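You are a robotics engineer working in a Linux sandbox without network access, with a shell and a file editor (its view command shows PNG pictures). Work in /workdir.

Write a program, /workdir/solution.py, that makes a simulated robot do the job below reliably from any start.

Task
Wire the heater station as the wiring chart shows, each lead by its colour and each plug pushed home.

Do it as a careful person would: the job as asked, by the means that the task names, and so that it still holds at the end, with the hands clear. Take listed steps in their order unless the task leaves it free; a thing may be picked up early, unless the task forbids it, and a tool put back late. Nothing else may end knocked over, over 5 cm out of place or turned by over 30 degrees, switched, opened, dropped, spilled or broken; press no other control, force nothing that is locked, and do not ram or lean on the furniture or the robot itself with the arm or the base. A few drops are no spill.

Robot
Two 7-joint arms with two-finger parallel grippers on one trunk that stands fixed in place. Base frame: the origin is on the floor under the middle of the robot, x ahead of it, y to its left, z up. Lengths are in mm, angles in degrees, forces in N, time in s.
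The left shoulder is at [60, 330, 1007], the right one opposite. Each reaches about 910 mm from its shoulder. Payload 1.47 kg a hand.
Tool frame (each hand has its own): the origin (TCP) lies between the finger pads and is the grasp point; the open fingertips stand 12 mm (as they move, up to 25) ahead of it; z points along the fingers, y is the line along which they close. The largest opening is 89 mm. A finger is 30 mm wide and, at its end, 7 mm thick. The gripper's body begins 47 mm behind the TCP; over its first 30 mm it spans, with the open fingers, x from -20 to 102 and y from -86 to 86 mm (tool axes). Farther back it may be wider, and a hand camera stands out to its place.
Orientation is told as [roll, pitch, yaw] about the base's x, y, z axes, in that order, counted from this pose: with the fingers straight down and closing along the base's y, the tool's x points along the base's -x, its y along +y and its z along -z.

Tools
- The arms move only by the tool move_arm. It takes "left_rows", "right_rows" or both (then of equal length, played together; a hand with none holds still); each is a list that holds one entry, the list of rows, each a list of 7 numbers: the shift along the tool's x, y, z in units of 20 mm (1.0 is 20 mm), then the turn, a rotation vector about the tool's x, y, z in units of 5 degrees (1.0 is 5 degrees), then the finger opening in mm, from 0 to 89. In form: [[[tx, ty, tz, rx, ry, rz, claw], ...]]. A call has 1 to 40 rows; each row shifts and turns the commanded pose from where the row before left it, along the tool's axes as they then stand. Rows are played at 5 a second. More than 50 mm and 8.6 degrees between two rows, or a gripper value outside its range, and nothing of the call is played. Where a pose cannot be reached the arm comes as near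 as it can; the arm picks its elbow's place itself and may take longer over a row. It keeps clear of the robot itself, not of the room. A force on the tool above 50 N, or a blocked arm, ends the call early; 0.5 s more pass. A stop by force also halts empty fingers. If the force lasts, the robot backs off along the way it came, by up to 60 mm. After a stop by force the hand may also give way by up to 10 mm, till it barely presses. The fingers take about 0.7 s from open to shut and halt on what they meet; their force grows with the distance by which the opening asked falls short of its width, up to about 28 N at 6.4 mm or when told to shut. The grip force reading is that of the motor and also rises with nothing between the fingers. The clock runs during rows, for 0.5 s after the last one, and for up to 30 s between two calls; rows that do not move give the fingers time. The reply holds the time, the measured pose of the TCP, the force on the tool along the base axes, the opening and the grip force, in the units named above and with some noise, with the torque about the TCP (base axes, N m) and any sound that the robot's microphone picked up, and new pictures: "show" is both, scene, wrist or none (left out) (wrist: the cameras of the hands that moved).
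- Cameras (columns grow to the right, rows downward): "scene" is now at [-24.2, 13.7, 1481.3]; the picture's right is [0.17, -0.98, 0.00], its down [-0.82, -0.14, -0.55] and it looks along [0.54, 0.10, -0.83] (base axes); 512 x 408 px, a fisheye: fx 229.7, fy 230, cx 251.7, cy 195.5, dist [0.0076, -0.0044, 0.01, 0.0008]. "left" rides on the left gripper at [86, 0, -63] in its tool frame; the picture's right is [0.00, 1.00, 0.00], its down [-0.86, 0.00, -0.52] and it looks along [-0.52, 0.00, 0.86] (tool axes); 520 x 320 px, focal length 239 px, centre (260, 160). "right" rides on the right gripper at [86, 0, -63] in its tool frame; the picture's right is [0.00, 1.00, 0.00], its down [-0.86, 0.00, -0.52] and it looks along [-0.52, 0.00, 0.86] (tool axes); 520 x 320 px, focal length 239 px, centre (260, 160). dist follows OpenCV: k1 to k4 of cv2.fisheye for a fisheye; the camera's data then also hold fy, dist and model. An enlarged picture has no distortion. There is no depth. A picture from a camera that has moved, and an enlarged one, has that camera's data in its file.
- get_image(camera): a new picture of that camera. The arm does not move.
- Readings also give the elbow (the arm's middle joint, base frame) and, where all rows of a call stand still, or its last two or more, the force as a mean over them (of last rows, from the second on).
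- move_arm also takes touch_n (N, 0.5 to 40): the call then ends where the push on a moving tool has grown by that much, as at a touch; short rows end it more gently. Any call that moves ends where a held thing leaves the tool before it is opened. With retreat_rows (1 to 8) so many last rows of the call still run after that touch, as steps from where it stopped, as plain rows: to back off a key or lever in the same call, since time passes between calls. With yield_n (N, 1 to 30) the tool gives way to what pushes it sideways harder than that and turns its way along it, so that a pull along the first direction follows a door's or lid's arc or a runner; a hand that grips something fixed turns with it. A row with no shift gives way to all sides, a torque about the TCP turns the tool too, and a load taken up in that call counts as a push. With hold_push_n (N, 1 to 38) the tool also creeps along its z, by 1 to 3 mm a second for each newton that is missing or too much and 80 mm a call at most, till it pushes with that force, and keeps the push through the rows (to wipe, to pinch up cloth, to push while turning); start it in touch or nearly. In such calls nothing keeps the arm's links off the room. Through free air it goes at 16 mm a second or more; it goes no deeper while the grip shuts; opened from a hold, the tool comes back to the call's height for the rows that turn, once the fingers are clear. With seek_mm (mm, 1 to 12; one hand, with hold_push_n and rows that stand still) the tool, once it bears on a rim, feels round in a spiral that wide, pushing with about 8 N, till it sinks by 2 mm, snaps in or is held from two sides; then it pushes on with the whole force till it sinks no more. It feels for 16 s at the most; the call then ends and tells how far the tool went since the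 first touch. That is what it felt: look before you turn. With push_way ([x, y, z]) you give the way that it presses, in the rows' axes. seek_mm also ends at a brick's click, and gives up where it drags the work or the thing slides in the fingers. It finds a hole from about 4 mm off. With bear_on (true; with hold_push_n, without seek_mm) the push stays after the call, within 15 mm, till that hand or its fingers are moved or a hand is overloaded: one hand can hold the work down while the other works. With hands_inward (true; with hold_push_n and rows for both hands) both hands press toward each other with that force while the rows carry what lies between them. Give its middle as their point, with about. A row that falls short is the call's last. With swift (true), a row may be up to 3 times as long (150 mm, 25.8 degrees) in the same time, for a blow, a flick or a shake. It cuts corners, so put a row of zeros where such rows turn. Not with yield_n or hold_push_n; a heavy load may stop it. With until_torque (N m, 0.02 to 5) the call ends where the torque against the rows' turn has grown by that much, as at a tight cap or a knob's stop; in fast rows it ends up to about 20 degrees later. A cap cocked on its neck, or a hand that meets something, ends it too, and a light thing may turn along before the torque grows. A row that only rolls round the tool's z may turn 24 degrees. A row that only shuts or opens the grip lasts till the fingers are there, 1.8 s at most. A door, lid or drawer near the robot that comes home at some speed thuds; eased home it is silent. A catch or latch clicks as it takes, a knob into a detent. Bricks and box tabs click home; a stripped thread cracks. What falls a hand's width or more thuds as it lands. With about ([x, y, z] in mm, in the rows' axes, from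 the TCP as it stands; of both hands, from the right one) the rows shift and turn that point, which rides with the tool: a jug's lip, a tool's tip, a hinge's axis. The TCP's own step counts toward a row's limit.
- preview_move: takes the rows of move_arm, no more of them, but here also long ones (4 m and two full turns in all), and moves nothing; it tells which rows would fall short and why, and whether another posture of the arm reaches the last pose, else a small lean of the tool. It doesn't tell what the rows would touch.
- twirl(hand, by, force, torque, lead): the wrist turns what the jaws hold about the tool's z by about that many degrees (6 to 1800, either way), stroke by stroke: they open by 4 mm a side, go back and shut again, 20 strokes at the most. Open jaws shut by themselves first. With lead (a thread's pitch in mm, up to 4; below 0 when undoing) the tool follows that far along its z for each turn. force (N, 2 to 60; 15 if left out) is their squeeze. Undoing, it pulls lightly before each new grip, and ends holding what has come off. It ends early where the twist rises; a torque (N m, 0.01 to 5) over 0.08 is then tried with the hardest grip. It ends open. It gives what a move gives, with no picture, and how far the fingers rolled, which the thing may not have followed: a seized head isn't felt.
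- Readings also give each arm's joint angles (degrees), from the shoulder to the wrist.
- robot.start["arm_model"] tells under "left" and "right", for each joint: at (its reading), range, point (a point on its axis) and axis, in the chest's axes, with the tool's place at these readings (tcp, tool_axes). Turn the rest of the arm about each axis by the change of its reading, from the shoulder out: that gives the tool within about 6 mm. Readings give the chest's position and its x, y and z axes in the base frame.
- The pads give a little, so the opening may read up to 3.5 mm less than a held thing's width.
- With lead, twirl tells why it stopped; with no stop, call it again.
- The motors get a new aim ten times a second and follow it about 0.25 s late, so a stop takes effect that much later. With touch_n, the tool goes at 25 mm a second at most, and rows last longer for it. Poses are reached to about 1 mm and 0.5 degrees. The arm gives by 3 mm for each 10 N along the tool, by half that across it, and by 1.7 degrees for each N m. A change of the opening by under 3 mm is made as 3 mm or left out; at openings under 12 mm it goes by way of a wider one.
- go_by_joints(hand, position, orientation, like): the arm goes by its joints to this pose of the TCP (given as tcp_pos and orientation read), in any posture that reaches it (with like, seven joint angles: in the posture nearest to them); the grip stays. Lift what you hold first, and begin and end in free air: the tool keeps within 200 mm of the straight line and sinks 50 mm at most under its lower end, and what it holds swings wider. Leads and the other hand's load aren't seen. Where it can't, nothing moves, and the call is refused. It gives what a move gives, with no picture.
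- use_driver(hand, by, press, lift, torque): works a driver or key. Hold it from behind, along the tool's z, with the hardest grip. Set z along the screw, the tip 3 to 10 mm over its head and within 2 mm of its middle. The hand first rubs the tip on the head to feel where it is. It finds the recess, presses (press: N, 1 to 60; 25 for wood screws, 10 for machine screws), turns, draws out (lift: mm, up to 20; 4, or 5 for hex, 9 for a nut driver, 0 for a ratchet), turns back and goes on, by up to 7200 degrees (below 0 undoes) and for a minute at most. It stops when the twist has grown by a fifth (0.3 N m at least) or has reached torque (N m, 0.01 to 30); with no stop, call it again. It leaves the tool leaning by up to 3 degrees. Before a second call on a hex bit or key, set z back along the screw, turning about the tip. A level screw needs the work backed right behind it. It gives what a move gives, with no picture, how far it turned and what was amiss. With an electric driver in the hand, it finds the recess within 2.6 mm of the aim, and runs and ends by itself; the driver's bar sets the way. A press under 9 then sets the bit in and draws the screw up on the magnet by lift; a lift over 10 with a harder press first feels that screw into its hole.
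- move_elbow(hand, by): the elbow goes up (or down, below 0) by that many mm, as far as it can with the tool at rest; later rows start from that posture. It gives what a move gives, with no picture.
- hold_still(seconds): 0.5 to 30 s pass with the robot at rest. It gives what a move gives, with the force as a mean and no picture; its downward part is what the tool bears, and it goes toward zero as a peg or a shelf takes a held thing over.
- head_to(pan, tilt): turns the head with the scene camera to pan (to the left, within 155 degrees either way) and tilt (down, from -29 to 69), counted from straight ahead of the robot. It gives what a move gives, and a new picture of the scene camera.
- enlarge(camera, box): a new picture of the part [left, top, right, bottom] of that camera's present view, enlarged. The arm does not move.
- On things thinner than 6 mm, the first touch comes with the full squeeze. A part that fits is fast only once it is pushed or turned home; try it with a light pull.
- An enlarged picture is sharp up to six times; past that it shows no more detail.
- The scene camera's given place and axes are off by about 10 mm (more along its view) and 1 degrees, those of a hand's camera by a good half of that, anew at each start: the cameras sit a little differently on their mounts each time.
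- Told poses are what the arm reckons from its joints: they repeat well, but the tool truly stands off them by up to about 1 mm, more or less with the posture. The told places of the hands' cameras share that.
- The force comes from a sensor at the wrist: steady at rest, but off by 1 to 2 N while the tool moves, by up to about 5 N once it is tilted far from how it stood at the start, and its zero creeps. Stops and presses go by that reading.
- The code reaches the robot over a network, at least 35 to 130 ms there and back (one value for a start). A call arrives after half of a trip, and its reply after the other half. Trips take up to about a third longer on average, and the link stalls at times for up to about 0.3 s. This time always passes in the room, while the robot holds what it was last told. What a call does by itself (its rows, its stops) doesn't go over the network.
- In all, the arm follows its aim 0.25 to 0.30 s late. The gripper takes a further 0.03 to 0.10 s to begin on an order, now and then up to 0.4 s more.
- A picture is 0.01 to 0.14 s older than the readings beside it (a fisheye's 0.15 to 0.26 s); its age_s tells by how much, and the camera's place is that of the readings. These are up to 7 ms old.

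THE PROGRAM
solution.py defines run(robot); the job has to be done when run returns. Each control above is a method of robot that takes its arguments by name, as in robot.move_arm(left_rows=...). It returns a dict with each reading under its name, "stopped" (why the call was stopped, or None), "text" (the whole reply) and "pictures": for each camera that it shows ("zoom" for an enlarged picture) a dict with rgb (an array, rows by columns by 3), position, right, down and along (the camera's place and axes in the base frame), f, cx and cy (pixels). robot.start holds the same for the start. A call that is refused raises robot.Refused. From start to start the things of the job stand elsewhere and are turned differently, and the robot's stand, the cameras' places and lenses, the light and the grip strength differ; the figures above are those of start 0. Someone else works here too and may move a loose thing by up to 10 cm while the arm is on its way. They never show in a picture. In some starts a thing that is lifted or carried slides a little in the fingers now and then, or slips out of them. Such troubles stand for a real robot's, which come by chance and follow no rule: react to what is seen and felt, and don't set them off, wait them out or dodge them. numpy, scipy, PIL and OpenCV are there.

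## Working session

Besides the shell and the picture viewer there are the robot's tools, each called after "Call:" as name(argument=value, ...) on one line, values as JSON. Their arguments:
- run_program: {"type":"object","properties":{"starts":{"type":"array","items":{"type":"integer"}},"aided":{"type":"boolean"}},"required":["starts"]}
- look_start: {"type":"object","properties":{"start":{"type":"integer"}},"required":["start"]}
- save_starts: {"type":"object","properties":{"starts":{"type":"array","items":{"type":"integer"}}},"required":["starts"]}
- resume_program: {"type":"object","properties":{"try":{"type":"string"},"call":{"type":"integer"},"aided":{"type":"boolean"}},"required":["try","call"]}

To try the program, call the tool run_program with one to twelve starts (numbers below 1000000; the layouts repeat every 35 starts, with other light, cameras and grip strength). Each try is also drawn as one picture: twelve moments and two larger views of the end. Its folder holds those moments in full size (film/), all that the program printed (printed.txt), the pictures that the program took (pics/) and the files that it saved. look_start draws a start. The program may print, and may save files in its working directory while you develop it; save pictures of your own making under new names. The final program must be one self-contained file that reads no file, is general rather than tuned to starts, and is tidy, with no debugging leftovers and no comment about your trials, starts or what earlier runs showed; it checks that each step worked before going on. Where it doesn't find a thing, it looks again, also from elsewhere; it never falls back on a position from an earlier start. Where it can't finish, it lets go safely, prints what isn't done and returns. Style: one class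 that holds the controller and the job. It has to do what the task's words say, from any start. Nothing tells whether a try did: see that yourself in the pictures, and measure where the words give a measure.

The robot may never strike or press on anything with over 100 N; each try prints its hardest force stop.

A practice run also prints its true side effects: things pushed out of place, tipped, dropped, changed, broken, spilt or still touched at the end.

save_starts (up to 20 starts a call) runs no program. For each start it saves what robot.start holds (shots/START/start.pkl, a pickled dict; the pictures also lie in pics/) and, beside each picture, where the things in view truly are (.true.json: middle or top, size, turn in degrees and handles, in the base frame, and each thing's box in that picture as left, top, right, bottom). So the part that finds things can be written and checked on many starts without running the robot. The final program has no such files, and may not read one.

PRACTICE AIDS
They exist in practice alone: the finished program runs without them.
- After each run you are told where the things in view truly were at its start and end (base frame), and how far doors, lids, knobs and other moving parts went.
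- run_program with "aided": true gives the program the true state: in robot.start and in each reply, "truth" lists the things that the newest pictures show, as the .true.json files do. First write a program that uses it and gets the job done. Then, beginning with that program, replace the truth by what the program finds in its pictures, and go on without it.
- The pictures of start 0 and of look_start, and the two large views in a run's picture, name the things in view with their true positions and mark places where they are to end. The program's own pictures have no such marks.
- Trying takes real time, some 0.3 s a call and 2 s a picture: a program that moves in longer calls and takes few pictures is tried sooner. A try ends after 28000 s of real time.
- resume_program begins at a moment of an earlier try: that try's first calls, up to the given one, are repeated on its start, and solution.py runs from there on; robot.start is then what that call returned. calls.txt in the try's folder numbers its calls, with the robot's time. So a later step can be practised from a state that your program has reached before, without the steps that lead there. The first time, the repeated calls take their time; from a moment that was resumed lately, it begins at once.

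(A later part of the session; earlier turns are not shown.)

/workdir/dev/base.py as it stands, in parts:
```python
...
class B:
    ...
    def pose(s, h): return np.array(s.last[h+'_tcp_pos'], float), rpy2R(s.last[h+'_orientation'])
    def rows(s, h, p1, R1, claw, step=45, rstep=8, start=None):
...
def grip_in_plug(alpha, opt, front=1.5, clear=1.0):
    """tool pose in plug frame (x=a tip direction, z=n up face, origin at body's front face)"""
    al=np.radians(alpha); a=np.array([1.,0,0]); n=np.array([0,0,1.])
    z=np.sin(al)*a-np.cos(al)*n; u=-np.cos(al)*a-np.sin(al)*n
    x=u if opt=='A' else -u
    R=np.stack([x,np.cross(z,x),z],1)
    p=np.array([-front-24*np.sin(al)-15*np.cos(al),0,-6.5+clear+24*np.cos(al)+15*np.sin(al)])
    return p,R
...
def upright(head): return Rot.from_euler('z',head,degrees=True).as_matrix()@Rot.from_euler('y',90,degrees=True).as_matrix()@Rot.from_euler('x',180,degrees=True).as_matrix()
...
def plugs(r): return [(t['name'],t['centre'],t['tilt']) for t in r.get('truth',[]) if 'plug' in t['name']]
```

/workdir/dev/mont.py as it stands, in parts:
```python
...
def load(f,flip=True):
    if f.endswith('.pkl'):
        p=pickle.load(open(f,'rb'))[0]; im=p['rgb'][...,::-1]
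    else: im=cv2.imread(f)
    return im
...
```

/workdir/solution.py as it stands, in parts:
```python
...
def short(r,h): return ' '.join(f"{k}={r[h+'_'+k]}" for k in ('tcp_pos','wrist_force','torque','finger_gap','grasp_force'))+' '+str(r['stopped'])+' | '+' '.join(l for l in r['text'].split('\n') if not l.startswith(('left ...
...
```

View /workdir/pics/m0.png

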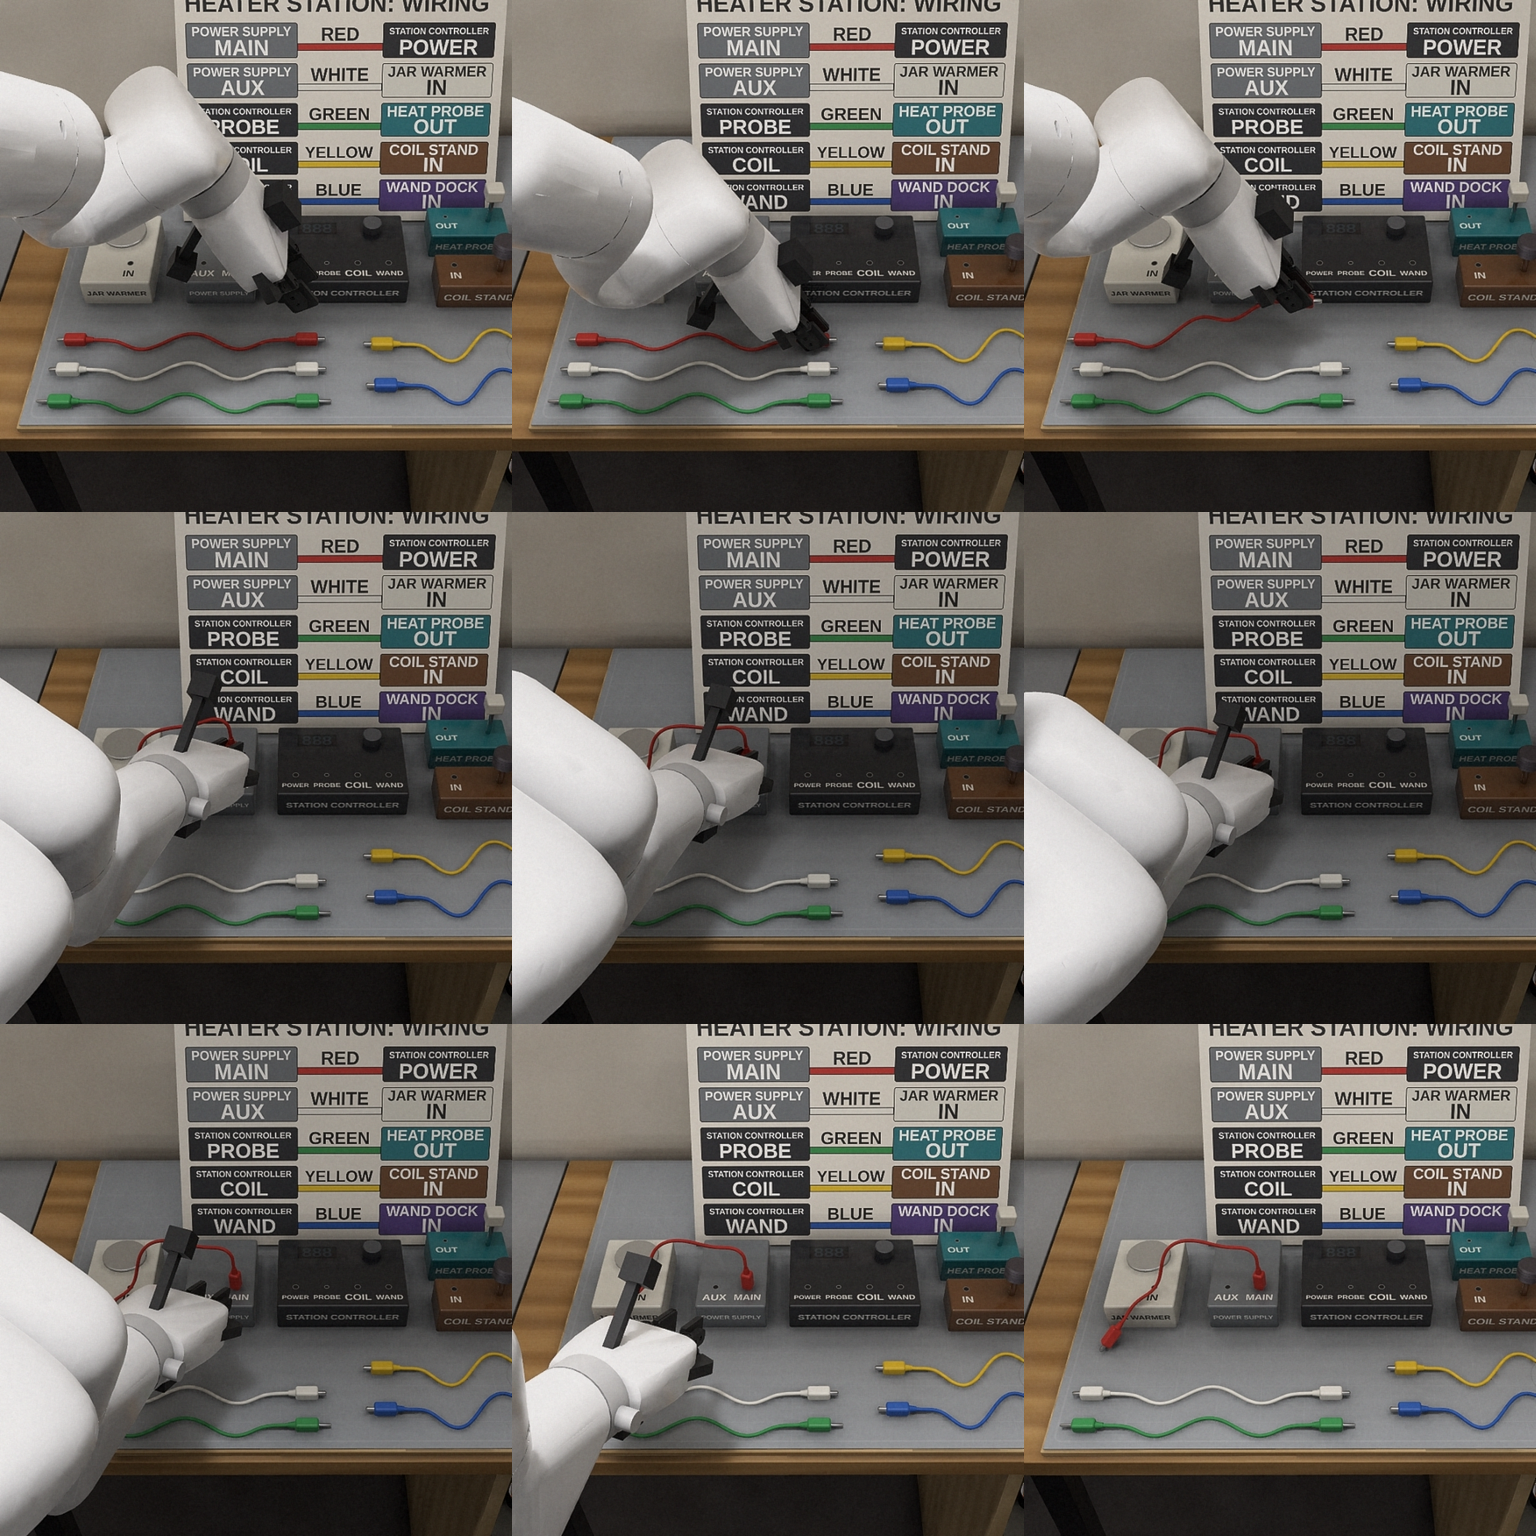

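View /workdir/pics/m1.png

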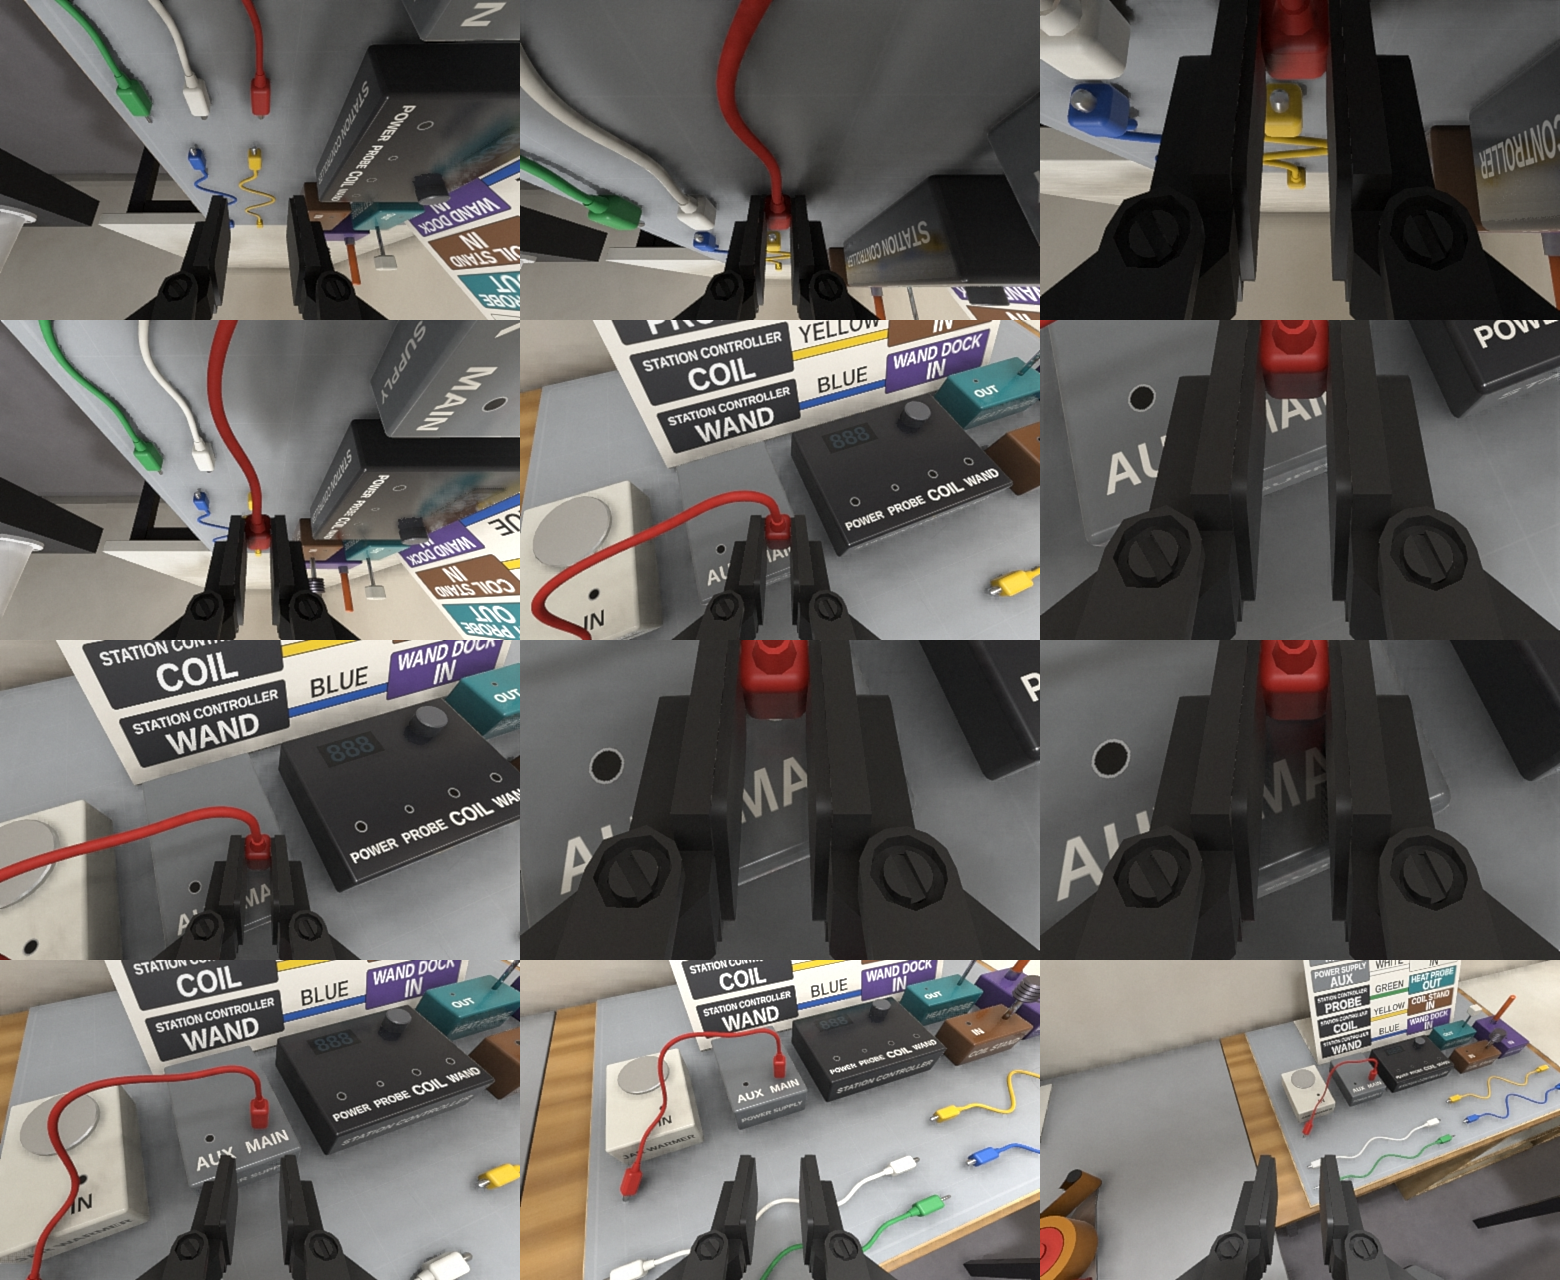

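```bash
cd /workdir; sed -n 18,32p runs/007_start0/calls.txt | tr '\n' ';'; cat > dev/e4.py <<'EOF'
def run(robot):
    b=B(robot); h='left'; b.claw[h]=0
    gp,gR=grip_in_plug(30,'A')
    S=np.array([668,77.3,791.]); 
    def sh(r): 
        t=' '.join(l for l in r['text'].split('\n') if l.startswith(('heard','the left tool')))
        return f"{r[h+'_tcp_pos']} F{r[h+'_wrist_force']} t={r['clock']} {(r['stopped'] or '')[28:75]} {t} {[p for p in plugs(r) if p[0]=='red plug' and p[1][2]>785]}"
    def go(p,R,**kw):
        st=kw.pop('step',20)
        b.last=robot.move_arm(left_rows=[b.rows(h,np.array(p,float),R,0,st,5)],**kw); return b.last
    for k,(off,tilt) in enumerate([((0,0),(0,0)),((3.5,0),(0,0)),((0,-3.5),(0,0)),((0,0),(0,8)),((0,0),(6,0)),((-2,0),(0,-14))]):
        Ru=Rot.from_euler('xy',tilt,degrees=True).as_matrix()@upright(-20)
        tip=S+[off[0],off[1],0]
        at=lambda z: tip+[0,0,z]-Ru[:,0]*10+Ru@gp
        go(at(5),Ru@gR); r=robot.hold_still(seconds=0.5); print('---',off,tilt,sh(r))
        if k==0:
            for z in (0,-2,-4,-6,-8,-9,-10,-11,-12,-13,-14):
                r=go(at(z),Ru@gR,step=1); print(z,sh(r))
        else:
            r=go(at(-3),Ru@gR,step=1.5,touch_n=3); print('touch',sh(r))
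            way=list(map(float,(Ru@gR).T@[0,0,-1]))
            r=robot.move_arm(left_rows=[[[0,0,0,0,0,0,0]]*5],hold_push_n=25,seek_mm=6,push_way=way); b.last=r; print('seek',sh(r))
        r=robot.get_image(camera='left'); print(sh(r))
        p,R=b.pose(h)
        for z in ((1,2,3,4,5,6,8,11,15) if k==0 else (15,)):
            r=go(p+[0,0,z],R,step=1 if k==0 else 2); print('  up',z,sh(r))
EOF
cat dev/base.py dev/e4.py > solution.py
```

```text
18 26.7 s get_image;19 26.8 s enlarge;20 27.8 s move_arm;21 27.9 s enlarge;22 28.0 s get_image;23 28.1 s enlarge;24 30.0 s move_arm;25 34.9 s move_arm;26 35.0 s enlarge;27 35.1 s get_image;28 35.1 s enlarge;29 36.2 s move_arm;30 37.5 s hold_still;31 39.5 s move_arm;32 39.6 s enlarge;
```

Call:
resume_program(try="runs/007_start0", call=20, aided=true)

```text
start 0: the program crashed; ended at 45 s after 14 calls; force stops 0; side effects: hs supply is still touched; hs red lead b is still touched; picture: runs/008_start0/film.png
truly, at the start (base frame, mm): red lead middle [576.0, 127.0, 754.0]; red plug middle [577.0, 264.0, 757.0], turned 43.0 degrees; red plug middle [577.0, -10.0, 757.0], turned 135.0 degrees; white lead middle [533.0, 127.0, 754.0]; white plug middle [534.0, 264.0, 757.0], turned 43.0 degrees; white plug middle [534.0, -10.0, 757.0], turned 135.0 degrees; green lead middle [490.0, 127.0, 754.0]; green plug middle [491.0, 266.0, 757.0], turned 60.0 degrees; green plug middle [491.0, -12.0, 757.0], turned 118.0 degrees; yellow lead middle [567.0, -233.0, 754.0]; yellow plug middle [570.0, -96.0, 757.0], turned 24.0 degrees; yellow plug middle [570.0, -370.0, 757.0], turned 150.0 degrees; blue lead middle [509.0, -233.0, 754.0]; blue plug middle [512.0, -96.0, 757.0], turned 24.0 degrees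; blue plug middle [512.0, -370.0, 757.0], turned 150.0 degrees; jar warmer middle [697.0, 222.0, 773.0], turned -90.0 degrees
truly, at the end (base frame, mm): red lead middle [663.0, 162.0, 832.0]; red plug middle [669.0, 77.0, 803.0], turned -19.0 degrees; white lead middle [533.0, 127.0, 754.0]; white plug middle [534.0, -10.0, 757.0], turned 178.0 degrees; green lead middle [490.0, 127.0, 754.0]; green plug middle [491.0, -12.0, 757.0], turned 159.0 degrees; yellow lead middle [567.0, -233.0, 754.0]; yellow plug middle [570.0, -96.0, 757.0], turned -8.0 degrees; yellow plug middle [570.0, -370.0, 757.0], turned -170.0 degrees; blue lead middle [509.0, -233.0, 754.0]; blue plug middle [512.0, -96.0, 757.0], turned -7.0 degrees; blue plug middle [512.0, -370.0, 757.0], turned -169.0 degrees; power supply middle [697.0, 97.0, 771.0], turned -90.0 degrees; jar warmer middle [697.0, 222.0, 773.0], turned -90.0 degrees; station controller middle [697.0, -53.0, 777.0], turned -90.0 degrees; grey work board middle [722.0, -53.0, 745.0], turned -90.0 degrees
--- (0, 0) (0, 0) [645.9, 84.4, 832.8] F[1.3, 1.0, -0.9] t=29.7   [('red plug', [668.0, 77.0, 819.0], 0)]
0 [647.0, 86.1, 828.0] F[1.6, 1.3, -1.0] t=31.6   [('red plug', [669.0, 78.0, 815.0], 0)]
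-2 [647.3, 84.9, 826.1] F[1.6, 1.4, -0.8] t=32.8   [('red plug', [669.0, 77.0, 813.0], 0)]
-4 [647.5, 85.0, 824.6] F[3.2, 1.1, 2.2] t=34.0   [('red plug', [669.0, 77.0, 811.0], 0)]
-6 [647.2, 85.1, 823.7] F[3.9, 0.8, 3.7] t=35.5   [('red plug', [669.0, 77.0, 811.0], 0)]
-8 [647.2, 84.9, 821.9] F[4.5, 0.9, 6.5] t=37.1   [('red plug', [669.0, 77.0, 809.0], 0)]
-9 [647.3, 84.9, 821.5] F[5.3, 0.1, 10.1] t=38.5   [('red plug', [669.0, 77.0, 808.0], 0)]
-10 [647.3, 84.9, 816.6] F[5.8, 0.4, 10.1] t=40.2  heard: snap [('red plug', [669.0, 77.0, 803.0], 0)]
-11 [647.2, 84.7, 816.6] F[7.5, -0.1, 9.6] t=41.0   [('red plug', [669.0, 77.0, 803.0], 0)]
-12 [647.2, 84.9, 816.5] F[9.4, -0.8, 9.9] t=42.0   [('red plug', [669.0, 77.0, 803.0], 0)]
-13 [647.1, 84.9, 816.5] F[8.1, -0.4, 13.2] t=43.3   [('red plug', [669.0, 77.0, 803.0], 0)]
-14 [647.0, 84.9, 816.4] F[8.4, -0.1, 16.6] t=44.7   [('red plug', [669.0, 77.0, 803.0], 0)]
Traceback (most recent call last):
  File "solution.py", line 72, in run
    r=robot.get_image(camera='left'); print(sh(r))
                                            ~~^^^
  File "solution.py", line 56, in sh
    return f"{r[h+'_tcp_pos']} F{r[h+'_wrist_force']} t={r['clock']} {(r['stopped'] or '')[28:75]} {t} {[p for p in plugs(r) if p[0]=='red plug' and p[1][2]>785]}"
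              ~^^^^^^^^^^^^^^
KeyError: 'left_tcp_pos'
```

```bash
cd /workdir; cat > dev/e4.py <<'EOF'
def run(robot):
    b=B(robot); h='left'; b.claw[h]=0
    gp,gR=grip_in_plug(30,'A')
    S=np.array([668.3,77.3,791.]); cmd=list(b.pose(h))
    def sh(r): 
        t=' '.join(l for l in r['text'].split('\n') if l.startswith(('heard','the left tool')))
        return f"{r.get(h+'_tcp_pos')} F{r.get(h+'_wrist_force')} t={r.get('clock')} {(r['stopped'] or '')[28:75]} {t} {[p[1:] for p in plugs(r) if p[0]=='red plug' and p[1][2]>785]}"
    def go(p,R,**kw):
        st=kw.pop('step',20)
        b.last=robot.move_arm(left_rows=[b.rows(h,np.array(p,float),R,0,st,5,start=tuple(cmd))],**kw)
        cmd[:]=b.pose(h) if b.last['stopped'] else (np.array(p,float),R)
        return b.last
    for k,(off,tilt) in enumerate([((0,0),(0,0)),((3.5,0),(0,0)),((0,-3.5),(0,0)),((0,0),(0,8)),((0,0),(6,0)),((-2,0),(0,-10))]):
        Ru=Rot.from_euler('xy',tilt,degrees=True).as_matrix()@upright(-20)
        tip=S+[off[0],off[1],0]
        at=lambda z: tip+[0,0,z]-Ru[:,0]*10+Ru@gp
        go(at(5),Ru@gR); r=robot.hold_still(seconds=0.5); print('---',off,tilt,sh(r))
        r=go(at(-14),Ru@gR,step=1.5,touch_n=3); print('touch',sh(r))
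        way=list(map(float,(Ru@gR).T@[0,0,-1]))
        r=robot.move_arm(left_rows=[[[0,0,0,0,0,0,0]]*5],hold_push_n=25,seek_mm=6,push_way=way); b.last=r; print('seek',sh(r))
        cmd[:]=b.pose(h)
        p,R=b.pose(h)
        for z in ((1,2,3,4,5,6,8,11,18) if k==0 else (18,)):
            r=go(p+[0,0,z],R,step=1 if k==0 else 2); print('  up',z,sh(r))
EOF
cat dev/base.py dev/e4.py > solution.py
```

```text
(no output)
```

Call:
resume_program(try="runs/007_start0", call=20, aided=true)

```text
start 0: the program ran to its end; ended at 153 s after 38 calls; force stops 0; side effects: hs red lead b is still touched; picture: runs/009_start0/film.png
truly, at the start (base frame, mm): red lead middle [576.0, 127.0, 754.0]; red plug middle [577.0, 264.0, 757.0], turned 43.0 degrees; red plug middle [577.0, -10.0, 757.0], turned 135.0 degrees; white lead middle [533.0, 127.0, 754.0]; white plug middle [534.0, 264.0, 757.0], turned 43.0 degrees; white plug middle [534.0, -10.0, 757.0], turned 135.0 degrees; green lead middle [490.0, 127.0, 754.0]; green plug middle [491.0, 266.0, 757.0], turned 60.0 degrees; green plug middle [491.0, -12.0, 757.0], turned 118.0 degrees; yellow lead middle [567.0, -233.0, 754.0]; yellow plug middle [570.0, -96.0, 757.0], turned 24.0 degrees; yellow plug middle [570.0, -370.0, 757.0], turned 150.0 degrees; blue lead middle [509.0, -233.0, 754.0]; blue plug middle [512.0, -96.0, 757.0], turned 24.0 degrees; blue plug middle [512.0, -370.0, 757.0], turned 150.0 degrees; jar warmer middle [697.0, 222.0, 773.0], turned -90.0 degrees
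truly, at the end (base frame, mm): red lead middle [650.0, 164.0, 841.0]; red plug middle [667.0, 78.0, 827.0], turned -17.0 degrees; white lead middle [533.0, 127.0, 754.0]; white plug middle [534.0, -10.0, 757.0], turned -175.0 degrees; green lead middle [490.0, 127.0, 754.0]; green plug middle [491.0, -12.0, 757.0], turned 161.0 degrees; yellow lead middle [567.0, -233.0, 754.0]; yellow plug middle [570.0, -96.0, 757.0], turned 24.0 degrees; yellow plug middle [570.0, -370.0, 757.0], turned -164.0 degrees; blue lead middle [509.0, -233.0, 754.0]; blue plug middle [512.0, -96.0, 757.0], turned 28.0 degrees; blue plug middle [512.0, -370.0, 757.0], turned -162.0 degrees; power supply middle [703.0, 95.0, 771.0], turned -95.0 degrees; jar warmer middle [697.0, 222.0, 773.0], turned -90.0 degrees; station controller middle [697.0, -53.0, 777.0], turned -90.0 degrees; grey work board middle [722.0, -53.0, 745.0], turned -90.0 degrees
, -9.1] t=43.1   [([670.0, 77.0, 812.0], 3)]
  up 18 [647.4, 85.4, 830.8] F[2.4, 1.5, -9.8] t=45.2   [([670.0, 77.0, 819.0], 3)]
--- (3.5, 0) (0, 0) [651.8, 84.5, 829.8] F[0.5, 0.8, -8.4] t=47.1   [([673.0, 77.0, 816.0], 1)]
touch [650.9, 85.1, 819.8] F[1.4, 0.4, -3.7] t=50.4 ): the force on the tool changed by as much as   [([673.0, 77.0, 806.0], 0)]
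seek [646.8, 90.6, 817.9] F[-2.2, -2.1, 0.3] t=67.2  the left tool went since the first touch: [-4.3, 5.5, -1.9] [([668.0, 82.0, 805.0], 0)]
  up 18 [648.8, 95.9, 832.4] F[2.3, 1.5, -9.2] t=69.6   [([670.0, 87.0, 819.0], 1)]
--- (0, -3.5) (0, 0) [648.9, 86.7, 829.1] F[1.1, 0.9, -8.3] t=71.5   [([670.0, 79.0, 816.0], 0)]
touch [648.4, 86.7, 819.8] F[0.8, 0.8, -7.3] t=73.8 : the force on the tool changed by as much as w  [([670.0, 79.0, 806.0], 0)]
seek [641.9, 83.8, 818.8] F[4.0, -1.9, -0.8] t=91.1  the left tool went since the first touch: [-6.4, -3.1, -0.9] [([664.0, 76.0, 806.0], 1)]
  up 18 [640.6, 87.8, 832.7] F[2.5, 1.7, -9.4] t=93.5   [([662.0, 80.0, 819.0], 0)]
--- (0, 0) (0, 8) [650.1, 89.0, 833.0] F[1.4, 1.2, -1.0] t=95.6   [([669.0, 81.0, 817.0], 9)]
touch [651.3, 88.9, 828.9] F[1.3, 1.3, -0.2] t=97.1 : the force on the tool changed by as much as w  [([671.0, 81.0, 813.0], 8)]
seek [642.7, 87.6, 817.1] F[1.6, 1.3, -0.4] t=105.7 : it sank and bears again, or is held from two  the left tool went since the first touch: [-8.7, -1.3, -11.7] heard: snap [([664.0, 79.0, 804.0], 3)]
  up 18 [643.2, 87.5, 833.9] F[2.1, 2.0, -9.2] t=108.1   [([664.0, 79.0, 820.0], 3)]
--- (0, 0) (6, 0) [646.8, 81.0, 832.4] F[0.1, 1.1, -8.4] t=110.2   [([668.0, 74.0, 819.0], 6)]
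touch [648.1, 80.8, 826.3] F[1.0, 1.2, 0.3] t=112.9 ): the force on the tool changed by as much as  heard: pop [([669.0, 74.0, 813.0], 6)]
seek [651.3, 84.2, 825.7] F[0.9, 0.9, -0.6] t=129.8  the left tool went since the first touch: [3.4, 3.3, 1.0] [([673.0, 78.0, 812.0], 6)]
  up 18 [651.9, 83.8, 843.7] F[1.1, 1.5, -1.4] t=132.3   [([673.0, 78.0, 830.0], 6)]
--- (-2, 0) (0, -10) [639.0, 84.7, 829.1] F[1.4, 1.2, -1.0] t=134.6   [([662.0, 77.0, 820.0], 9)]
touch [639.2, 84.5, 821.5] F[1.9, 1.2, -0.1] t=136.8 : the force on the tool changed by as much as w  [([662.0, 76.0, 812.0], 9)]
seek [641.5, 85.9, 814.0] F[0.1, 1.6, 1.8] t=150.3 : it sank and bears again, or is held from two  the left tool went since the first touch: [2.5, 1.4, -7.1] [([666.0, 79.0, 810.0], 20)]
  up 18 [642.0, 85.2, 831.1] F[1.7, 1.0, -1.4] t=152.7   [([667.0, 78.0, 827.0], 19)]
```

```bash
cd /workdir; head -13 runs/009_start0/printed.txt | cut -c1-260
```

```text
--- (0, 0) (0, 0) [646.9, 84.4, 832.8] F[1.5, 1.1, -0.9] t=29.7   [([669.0, 77.0, 819.0], 0)]
touch [647.3, 85.0, 825.4] F[2.1, 0.6, -0.6] t=31.7 : the force on the tool changed by as much as w  [([669.0, 77.0, 812.0], 0)]
seek [646.0, 85.5, 815.8] F[1.1, 1.6, 0.6] t=35.8 : it sank and bears again, or is held from two  the left tool went since the first touch: [-1.2, 0.4, -7.5] heard: snap [([668.0, 77.0, 804.0], 3)]
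  up 1 [646.0, 85.5, 815.8] F[1.7, 1.2, 0.3] t=36.7   [([668.0, 77.0, 804.0], 3)]
  up 2 [646.0, 85.5, 815.9] F[2.1, 1.1, -2.3] t=37.5   [([668.0, 77.0, 804.0], 3)]
  up 3 [646.1, 85.5, 816.0] F[-0.6, 1.1, -5.0] t=38.3   [([668.0, 77.0, 804.0], 3)]
  up 4 [646.1, 85.6, 816.6] F[0.9, 1.3, -8.4] t=39.2   [([668.0, 78.0, 805.0], 3)]
  up 5 [646.7, 85.6, 818.5] F[1.5, 1.2, -8.4] t=40.0   [([669.0, 77.0, 806.0], 3)]
  up 6 [647.1, 85.4, 819.6] F[1.8, 1.5, -8.6] t=40.9   [([669.0, 77.0, 807.0], 3)]
  up 8 [647.8, 85.7, 821.3] F[2.3, 2.3, -8.9] t=41.9   [([670.0, 78.0, 809.0], 3)]
  up 11 [647.7, 85.5, 824.2] F[2.1, 1.6, -9.1] t=43.1   [([670.0, 77.0, 812.0], 3)]
  up 18 [647.4, 85.4, 830.8] F[2.4, 1.5, -9.8] t=45.2   [([670.0, 77.0, 819.0], 3)]
--- (3.5, 0) (0, 0) [651.8, 84.5, 829.8] F[0.5, 0.8, -8.4] t=47.1   [([673.0, 77.0, 816.0], 1)]
```

```bash
mkdir -p /workdir/src && cd /workdir && cat > src/00_head.py <<'EOF'
"""Wire the heater station: five leads, ten plugs, as the wiring chart shows.

Lengths are in mm and angles in degrees unless a name says otherwise.  A pose is a pair
(position, rotation matrix) in the base frame.  A plug's own frame has its origin in the middle
of the face that carries the pin, and x along the pin.
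"""
import itertools

import cv2
import numpy as np
from scipy import ndimage, optimize
from scipy.spatial.transform import Rotation

HANDS = ("left", "right")
SIDE = {"left": 1.0, "right": -1.0}
UP = np.array([0.0, 0.0, 1.0])
TOOL_DOWN = np.diag([-1.0, 1.0, -1.0])

EOF
cat > src/10_motion.py <<'EOF'
class Wiring:
    """The controller of the two arms and the wiring job."""

    def __init__(self, robot):
        self.robot = robot
        self.state = robot.start
        self.aim = {hand: self.pose(hand) for hand in HANDS}
        self.claw = {hand: min(89.0, self.state[hand + "_finger_gap"]) for hand in HANDS}
        self.heard = ""
        self.mount = {}
        for hand in HANDS:
            picture = robot.start["pictures"][hand]
            place, axes = self.pose(hand)
            self.mount[hand] = (axes.T @ (picture["position"] - place), axes.T @ self.camera_axes(picture))
        self.mount_error = {hand: np.zeros(6) for hand in HANDS}

    # ------------------------------------------------------------------ geometry

    @staticmethod
    def turn(axis, degrees):
        return Rotation.from_euler(axis, degrees, degrees=True).as_matrix()

    @staticmethod
    def unit(vector):
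        return vector / np.maximum(np.linalg.norm(vector, axis=-1, keepdims=True), 1e-9)

    @staticmethod
    def angle_between(axes, other):
        return np.degrees(Rotation.from_matrix(axes.T @ other).magnitude())

    @staticmethod
    def compose(outer, inner):
        return outer[0] + outer[1] @ inner[0], outer[1] @ inner[1]

    @staticmethod
    def invert(pose):
        return -pose[1].T @ pose[0], pose[1].T

    @staticmethod
    def steps(start, end, step, turn_step):
        """Poses along the straight way from start (left out) to end."""
        spin = Rotation.from_matrix(start[1].T @ end[1]).as_rotvec()
        count = int(max(1, np.ceil(np.linalg.norm(end[0] - start[0]) / step),
                        np.ceil(np.degrees(np.linalg.norm(spin)) / turn_step)))
        shares = np.arange(1, count + 1) / count
        turns = Rotation.from_rotvec(shares[:, None] * spin).as_matrix()
        return [(start[0] + share * (end[0] - start[0]), start[1] @ turned) for share, turned in zip(shares, turns)]

    # ------------------------------------------------------------------ moving

    def pose(self, hand):
        return (np.array(self.state[hand + "_tcp_pos"], float),
                self.turn("xyz", self.state[hand + "_orientation"]) @ TOOL_DOWN)

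    def joints(self, hand):
        return np.radians(self.state[hand + "_joint angles"])

    def note(self, reply):
        self.state = reply
        self.heard += " ".join(line for line in reply["text"].splitlines() if line.startswith("heard"))
        return reply

    def rows(self, hand, poses):
        rows, last = [], self.aim[hand]
        for pose in poses:
            shift = last[1].T @ (pose[0] - last[0]) / 20.0
            spin = np.degrees(Rotation.from_matrix(last[1].T @ pose[1]).as_rotvec()) / 5.0
            rows.append([float(value) for value in (*shift, *spin, self.claw[hand])])
            last = pose
        return rows

    def way(self, hand, waypoints, step, turn_step):
        poses = [self.aim[hand]]
        for waypoint in waypoints:
            poses += self.steps(poses[-1], waypoint, step, turn_step)
        return poses[1:]

    def move(self, hand, *waypoints, step=30.0, turn_step=6.0, **options):
        """Lead the tool straight through the waypoints; True if it was neither stopped nor fell short."""
        poses = self.way(hand, waypoints, step, turn_step)
        for first in range(0, len(poses), 40):
            part = poses[first:first + 40]
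            start = self.aim[hand]
            reply = self.note(self.robot.move_arm(**{hand + "_rows": [self.rows(hand, part)]}, **options))
            place, axes = self.pose(hand)
            if reply["stopped"] and "row's line" in reply["stopped"]:
                line = [pose for before, after in zip([start] + part, part) for pose in self.steps(before, after, 0.1, 90)]
                self.aim[hand] = min([start] + line, key=lambda pose: np.linalg.norm(pose[0] - place))
                return False
            if reply["stopped"] or np.linalg.norm(place - part[-1][0]) > 12 or self.angle_between(axes, part[-1][1]) > 4:
                self.aim[hand] = (place, axes)
                return False
            self.aim[hand] = part[-1]
        return True

    def in_reach(self, hand, *waypoints):
        poses = self.way(hand, waypoints, 60.0, 15.0)
        if len(poses) > 40:
            poses = waypoints
        try:
            return "every row is in reach" in self.robot.preview_move(**{hand + "_rows": [self.rows(hand, poses)]})["text"]
        except self.robot.Refused:
            return False

    def set_fingers(self, hand, opening):
        self.claw[hand] = float(opening)
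        self.note(self.robot.move_arm(**{hand + "_rows": [self.rows(hand, [self.aim[hand]] * 4)]}))

    def swing(self, hand, pose, joints=None):
        """Go through free air by the joints, ending in the posture nearest to the given one."""
        if joints is None:
            joints = self.posture(hand, pose)
        if joints is None:
            return False
        angles = Rotation.from_matrix(pose[1] @ TOOL_DOWN).as_euler("xyz", degrees=True)
        try:
            self.note(self.robot.go_by_joints(hand=hand, position=pose[0].tolist(), orientation=angles.tolist(),
                                              like=np.degrees(joints).tolist()))
        except self.robot.Refused:
            return False
        arrived = not self.state["stopped"] and np.linalg.norm(self.pose(hand)[0] - pose[0]) < 6
        self.aim[hand] = pose if arrived else self.pose(hand)
        return arrived

    # ------------------------------------------------------------------ the arm's model

    def forward(self, hand, joints):
        """Tool places and axes, and the joints' points and axes, for many postures at once."""
        model = self.robot.start["arm_model"][hand]
        chest = np.array(self.robot.start["chest position"])
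        points, hinges = np.array(model["point"]) + chest, self.unit(np.array(model["axis"]))
        change = joints - np.radians(model["at"])
        axes, shift = np.tile(np.eye(3), (len(joints), 1, 1)), np.zeros((len(joints), 3))
        joint_points, joint_axes = [], []
        for index in range(7):
            joint_points.append(axes @ points[index] + shift)
            joint_axes.append(axes @ hinges[index])
            axes = axes @ Rotation.from_rotvec(change[:, index, None] * hinges[index]).as_matrix()
            shift = joint_points[-1] - axes @ points[index]
        return (axes @ (np.array(model["tcp"]) + chest) + shift, axes @ np.array(model["tool_axes"]).T,
                np.stack(joint_points, 1), np.stack(joint_axes, 1))

    def solve(self, hand, places, axes, joints, rounds):
        """Damped inverse kinematics for many poses at once: the postures, and which of them arrive."""
        limits = np.radians(self.robot.start["arm_model"][hand]["range"]) + np.radians([6.0, -6.0])
        limits[3, 0] = np.radians(28.0)
        for _ in range(rounds + 1):
            tool, tool_axes, points, hinges = self.forward(hand, joints)
            miss = axes @ tool_axes.transpose(0, 2, 1)
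            error = np.hstack([(places - tool) / 300.0, Rotation.from_matrix(miss).as_rotvec()])
            jacobian = np.concatenate([np.cross(hinges, tool[:, None] - points) / 300.0, hinges], 2)
            normal = jacobian.transpose(0, 2, 1) @ jacobian + 2e-3 * np.eye(6)
            change = (jacobian @ np.linalg.solve(normal, error[..., None]))[..., 0]
            change *= np.minimum(1.0, 0.4 / np.maximum(np.abs(change).max(1, keepdims=True), 1e-9))
            joints = np.clip(joints + change, limits[:, 0], limits[:, 1])
        return joints, np.abs(error).max(1) < 0.01

    def seed_postures(self, hand, places, axes):
        """Elbow-up postures that roughly face the poses, with the last joint wound to suit."""
        wrists = places - 247.0 * axes[:, :, 2]
        bearing = np.arctan2(wrists[:, 1] - 330.0 * SIDE[hand], wrists[:, 0] - 60.0)
        joints = np.tile(np.radians([0.0, 25.0, 0.0, 95.0, 0.0, 70.0, 0.0]), (len(places), 1))
        joints[:, 0] = -SIDE[hand] * bearing
        _, tool_axes, _, hinges = self.forward(hand, joints)
        quaternion = Rotation.from_matrix(axes @ tool_axes.transpose(0, 2, 1)).as_quat()
        twist = 2.0 * np.arctan2(np.sum(quaternion[:, :3] * hinges[:, 6], 1), quaternion[:, 3])
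        joints[:, 6] = np.clip((twist + np.pi) % (2.0 * np.pi) - np.pi, -2.9, 2.9)
        return joints

    def posture(self, hand, pose):
        places, axes = np.tile(pose[0], (3, 1)), np.tile(pose[1], (3, 1, 1))
        seeds = self.seed_postures(hand, places, axes)
        seeds[1:, 6] = (-2.6, 2.6)
        joints, arrived = self.solve(hand, places, axes, seeds, 30)
        return joints[np.argmax(arrived)] if arrived.any() else None

EOF
cat > src/20_camera.py <<'EOF'
    # ------------------------------------------------------------------ cameras

    @staticmethod
    def camera_axes(picture):
        return Rotation.from_matrix(np.column_stack([picture[key] for key in ("right", "down", "along")])).as_matrix()

    def camera(self, view, error=None):
        """The pose of the camera that took a view, with its mounting error taken out."""
        error = self.mount_error[view["hand"]] if error is None else error
        return self.compose(view["told"], (error[:3], Rotation.from_rotvec(np.radians(error[3:])).as_matrix()))

    def project(self, view, points, camera=None):
        place, axes = camera or self.camera(view)
        local = (np.asarray(points) - place) @ axes
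        return local[..., :2] / np.maximum(local[..., 2:], 1.0) * view["f"] + view["centre"]

    def rays(self, view, pixels):
        flat = (np.asarray(pixels) - view["centre"]) / view["f"]
        return self.unit(np.concatenate([flat, np.ones_like(flat[..., :1])], -1) @ self.camera(view)[1].T)

    def on_level(self, view, pixels, height):
        place, rays = self.camera(view)[0], self.rays(view, pixels)
        return place + rays * ((height - place[2]) / rays[..., 2:])

    def as_view(self, hand, picture):
        return {"hand": hand, "rgb": np.asarray(picture["rgb"], np.float32), "f": float(picture["f"]),
                "centre": np.array([picture["cx"], picture["cy"]]) - 0.5,
                "told": (np.array(picture["position"], float), self.camera_axes(picture)),
                "tool": self.pose(hand), "gap": self.state[hand + "_finger_gap"]}

    def photo(self, hand):
        return self.as_view(hand, self.robot.get_image(camera=hand)["pictures"][hand])

    def close_up(self, hand, point, height):
        """An enlarged view about a point that spans at least the given height there."""
        wide = self.robot.start["pictures"][hand]
        view = {"hand": hand, "told": self.compose(self.pose(hand), self.mount[hand]), "f": wide["f"],
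                "centre": np.array([wide["cx"], wide["cy"]])}
        size = np.array(wide["rgb"].shape[1::-1], float)
        depth = np.linalg.norm(point - view["told"][0])
        box = size * np.clip(height * wide["f"] / depth / size[1], 1 / 6, 1.0)
        corner = np.clip(self.project(view, point) - box / 2, 0, size - box)
        reply = self.robot.enlarge(camera=hand, box=[int(round(edge)) for edge in (*corner, *(corner + box))])
        return self.as_view(hand, reply["pictures"]["zoom"])

    def look_pose(self, hand, eye, target, bearing):
        """The tool pose whose camera stands at eye and sees target clear of the fingers.

        The bearing is the way, about the vertical, from the camera toward the fingers."""
        along = self.unit(np.asarray(target, float) - eye)
        right = self.unit(np.cross(self.turn("z", bearing) @ [1.0, 0.0, 0.0] + UP * np.hypot(*along[:2]) * 1e-3, along))
        axes = np.column_stack([right, np.cross(along, right), along]) @ self.turn("x", -11.0)
        return self.compose((np.asarray(eye, float), axes), self.invert(self.mount[hand]))

    def flatten(self, view, origin, across, down, size):
        """The picture of a plane, with the given steps per column and row, and where it holds data."""
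        columns, rows = np.meshgrid(np.arange(size[0]), np.arange(size[1]))
        points = origin + columns[..., None] * np.asarray(across) + rows[..., None] * np.asarray(down)
        pixels = self.project(view, points).astype(np.float32)
        seen = np.all((pixels > 0) & (pixels < np.array(view["rgb"].shape[1::-1]) - 1), -1)
        return cv2.remap(view["rgb"], pixels, None, cv2.INTER_LINEAR, borderMode=cv2.BORDER_REPLICATE), seen

EOF
cat > dev/hook.py <<'EOF'

import pickle, time
class Dev(Wiring):
    n = 0
    tag = ''
    truth = []
    def as_view(self, hand, picture):
        v = super().as_view(hand, picture)
        d = dict(v); d['rgb'] = np.asarray(picture['rgb'], np.uint8); d['truth'] = getattr(self.robot,'last_truth',None); d['err']=self.mount_error[hand].copy()
        pickle.dump(d, open('v%03d_%s.pkl' % (Dev.n, self.tag), 'wb')); v['n']=Dev.n; Dev.n += 1
        return v
class Spy:
    def __init__(s, robot): s._r = robot; s.start = robot.start; s.Refused = robot.Refused; s.last_truth = robot.start.get('truth')
    def __getattr__(s, k):
        f = getattr(s._r, k)
        def g(**kw):
            try: r = f(**kw)
            except s.Refused as e:
                print('   REFUSED', k, str(e)[:200]); raise
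            if r.get('truth'): s.last_truth = r['truth']
            if k=='preview_move' and 'every row' not in r['text']: print('   preview', r['text'][:250])
            return r
        return g
np.set_printoptions(precision=1, suppress=True, linewidth=200)
EOF
cat > dev/e5.py <<'EOF'
def run(robot):
    t0=time.time()
    w=Dev(Spy(robot)); pickle.dump(robot.start,open('start.pkl','wb'))
    red=np.array([t for t in robot.start['truth'] if t['name']=='red lead'][0]['centre'])
    c=np.array([red[0]+85,red[1]-180,791.])
    for h in HANDS:
        s=SIDE[h]
        ok=w.swing(h,w.look_pose(h,np.array([510,190*s,1140.]),[680,150*s,790],0)); print(h,ok,w.state[h+'_tcp_pos'],w.state[h+'_orientation'],w.state[h+'_joint angles'],w.state['clock'])
    for h in HANDS:
        s=SIDE[h]; w.tag='survey'+h
        w.photo(h)
        for y in (-90,120,330): w.close_up(h,np.array([690,y*s,790.]),230)
    for h,o in (HANDS,HANDS[::-1]):
        s=SIDE[h]; w.tag='cal'+h
        print(w.swing(o,(np.array([380,-400*s,1080.]),w.turn('z',-90*s)@TOOL_DOWN)),w.state[o+'_joint angles'])
        T=c+[0,70*s,0]
        for eye,bearing in (((-130,-100*s,210),55*s),((-70,40*s,230),180),((-110,150*s,200),-100*s)):
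            ok=w.swing(h,w.look_pose(h,T+eye,T,bearing)); print(h,ok,w.state[h+'_tcp_pos'],w.state[h+'_orientation'],w.state[h+'_joint angles'],w.state['clock'])
            w.close_up(h,T,190)
    print(time.time()-t0, time.process_time())
EOF
cat > dev/mk.sh <<'EOF'
#!/bin/bash
# mk.sh <experiment file>
cd /workdir; cat src/*.py dev/hook.py $1 > solution.py; python3 -m py_compile solution.py
EOF
chmod +x dev/mk.sh; dev/mk.sh dev/e5.py; python3 - <<'EOF'
exec(open('/workdir/solution.py').read())
class R: start=pickle.load(open('/workdir/shots/0/start.pkl','rb'))
w=Wiring(R)
for c in ([662,-53,791.],[570,-110,791.],[716,67,791.]):
  for h in HANDS:
    s=SIDE[h]; T=np.array(c)+[0,70*s,0]
    for eye,tt,b in [(np.array([510,190*s,1140.]),[680,150*s,790],0)]+[(T+e,T,b) for e,b in (((-130,-100*s,210),55*s),((-70,40*s,230),180),((-110,150*s,200),-100*s))]:
        p=w.look_pose(h,eye,tt,b); q=w.posture(h,p)
        print(h,p[0],p[1][:,2],p[1][:,0],None if q is None else np.degrees(q).round())
EOF
```

```text
left [ 602.7  184.4 1086.6] [ 0.1 -0.1 -1. ] [-1.  -0.  -0.1] [  12.   11.    2.   86.    5.   76. -167.]
left [596.2  -4.9 965.4] [ 0.3  0.1 -0.9] [-0.5 -0.8 -0.3] [ 42.  23.  -6.  92. -17.  54. -78.]
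left [559.8  39.  920.4] [ 0.6 -0.1 -0.8] [0.8 0.1 0.6] [ 44.   9. -16. 128. -49.  10.  78.]
left [563.4  68.7 949.9] [ 0.5 -0.2 -0.8] [ 0.2  1.  -0.1] [ 29.   3.  -2. 132.  -9.  11. 113.]
right [ 602.3 -183.4 1086.8] [ 0.1  0.1 -1. ] [-1.   0.  -0.1] [  12.   11.    2.   86.    5.   76. -167.]
right [ 596.7 -100.1  965.7] [ 0.3 -0.1 -0.9] [-0.5  0.8 -0.3] [ 33.  12.  -6. 108. -18.  47. -85.]
right [ 560.1 -146.1  920.6] [ 0.6  0.1 -0.8] [ 0.8 -0.1  0.6] [ 17.   1.  -2. 140. -45.   2.  63.]
right [ 562.5 -175.3  949.4] [ 0.5  0.2 -0.8] [ 0.2 -1.  -0.1] [ 17.  -4.   1. 140.  19.  10.  78.]
left [ 602.7  184.4 1086.6] [ 0.1 -0.1 -1. ] [-1.  -0.  -0.1] [  12.   11.    2.   86.    5.   76. -167.]
left [504.2 -61.9 965.4] [ 0.3  0.1 -0.9] [-0.5 -0.8 -0.3] [ 53.  17.  -6. 100. -20.  56. -66.]
left [467.8 -18.  920.4] [ 0.6 -0.1 -0.8] [0.8 0.1 0.6] [ 52.   2. -10. 133. -60.  20.  98.]
left [471.4  11.7 949.9] [ 0.5 -0.2 -0.8] [ 0.2  1.  -0.1] [ 39.  -5.  -2. 139. -33.  14. 144.]
right [ 602.3 -183.4 1086.8] [ 0.1  0.1 -1. ] [-1.   0.  -0.1] [  12.   11.    2.   86.    5.   76. -167.]
right [ 504.7 -157.1  965.7] [ 0.3 -0.1 -0.9] [-0.5  0.8 -0.3] [ 30.  -8.  -4. 131. -21.  43. -84.]
right [ 468.1 -203.1  920.6] [ 0.6  0.1 -0.8] [ 0.8 -0.1  0.6] [  9. -20.   6. 163. -15.  -2.  34.]
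right [ 470.5 -232.3  949.4] [ 0.5  0.2 -0.8] [ 0.2 -1.  -0.1] [ 15. -25.  -1. 159.  23.  13.  71.]
left [ 602.7  184.4 1086.6] [ 0.1 -0.1 -1. ] [-1.  -0.  -0.1] [  12.   11.    2.   86.    5.   76. -167.]
left [650.2 115.1 965.4] [ 0.3  0.1 -0.9] [-0.5 -0.8 -0.3] [ 28.  20.  -5.  97. -15.  48. -91.]
left [613.8 159.  920.4] [ 0.6 -0.1 -0.8] [0.8 0.1 0.6] [ 24.   9.  -9. 133. -18.   1.  37.]
left [617.4 188.7 949.9] [ 0.5 -0.2 -0.8] [ 0.2  1.  -0.1] [ 10.   4.   5. 129.  22.  13.  72.]
right [ 602.3 -183.4 1086.8] [ 0.1  0.1 -1. ] [-1.   0.  -0.1] [  12.   11.    2.   86.    5.   76. -167.]
right [650.7  19.9 965.7] [ 0.3 -0.1 -0.9] [-0.5  0.8 -0.3] [ 39.  34.  -5.  75. -15.  59. -82.]
right [614.1 -26.1 920.6] [ 0.6  0.1 -0.8] [ 0.8 -0.1  0.6] [ 43.  17. -16. 118. -33.  10.  64.]
right [616.5 -55.3 949.4] [ 0.5  0.2 -0.8] [ 0.2 -1.  -0.1] [ 28.  12.  -2. 120.  -4.  13. 108.]
```

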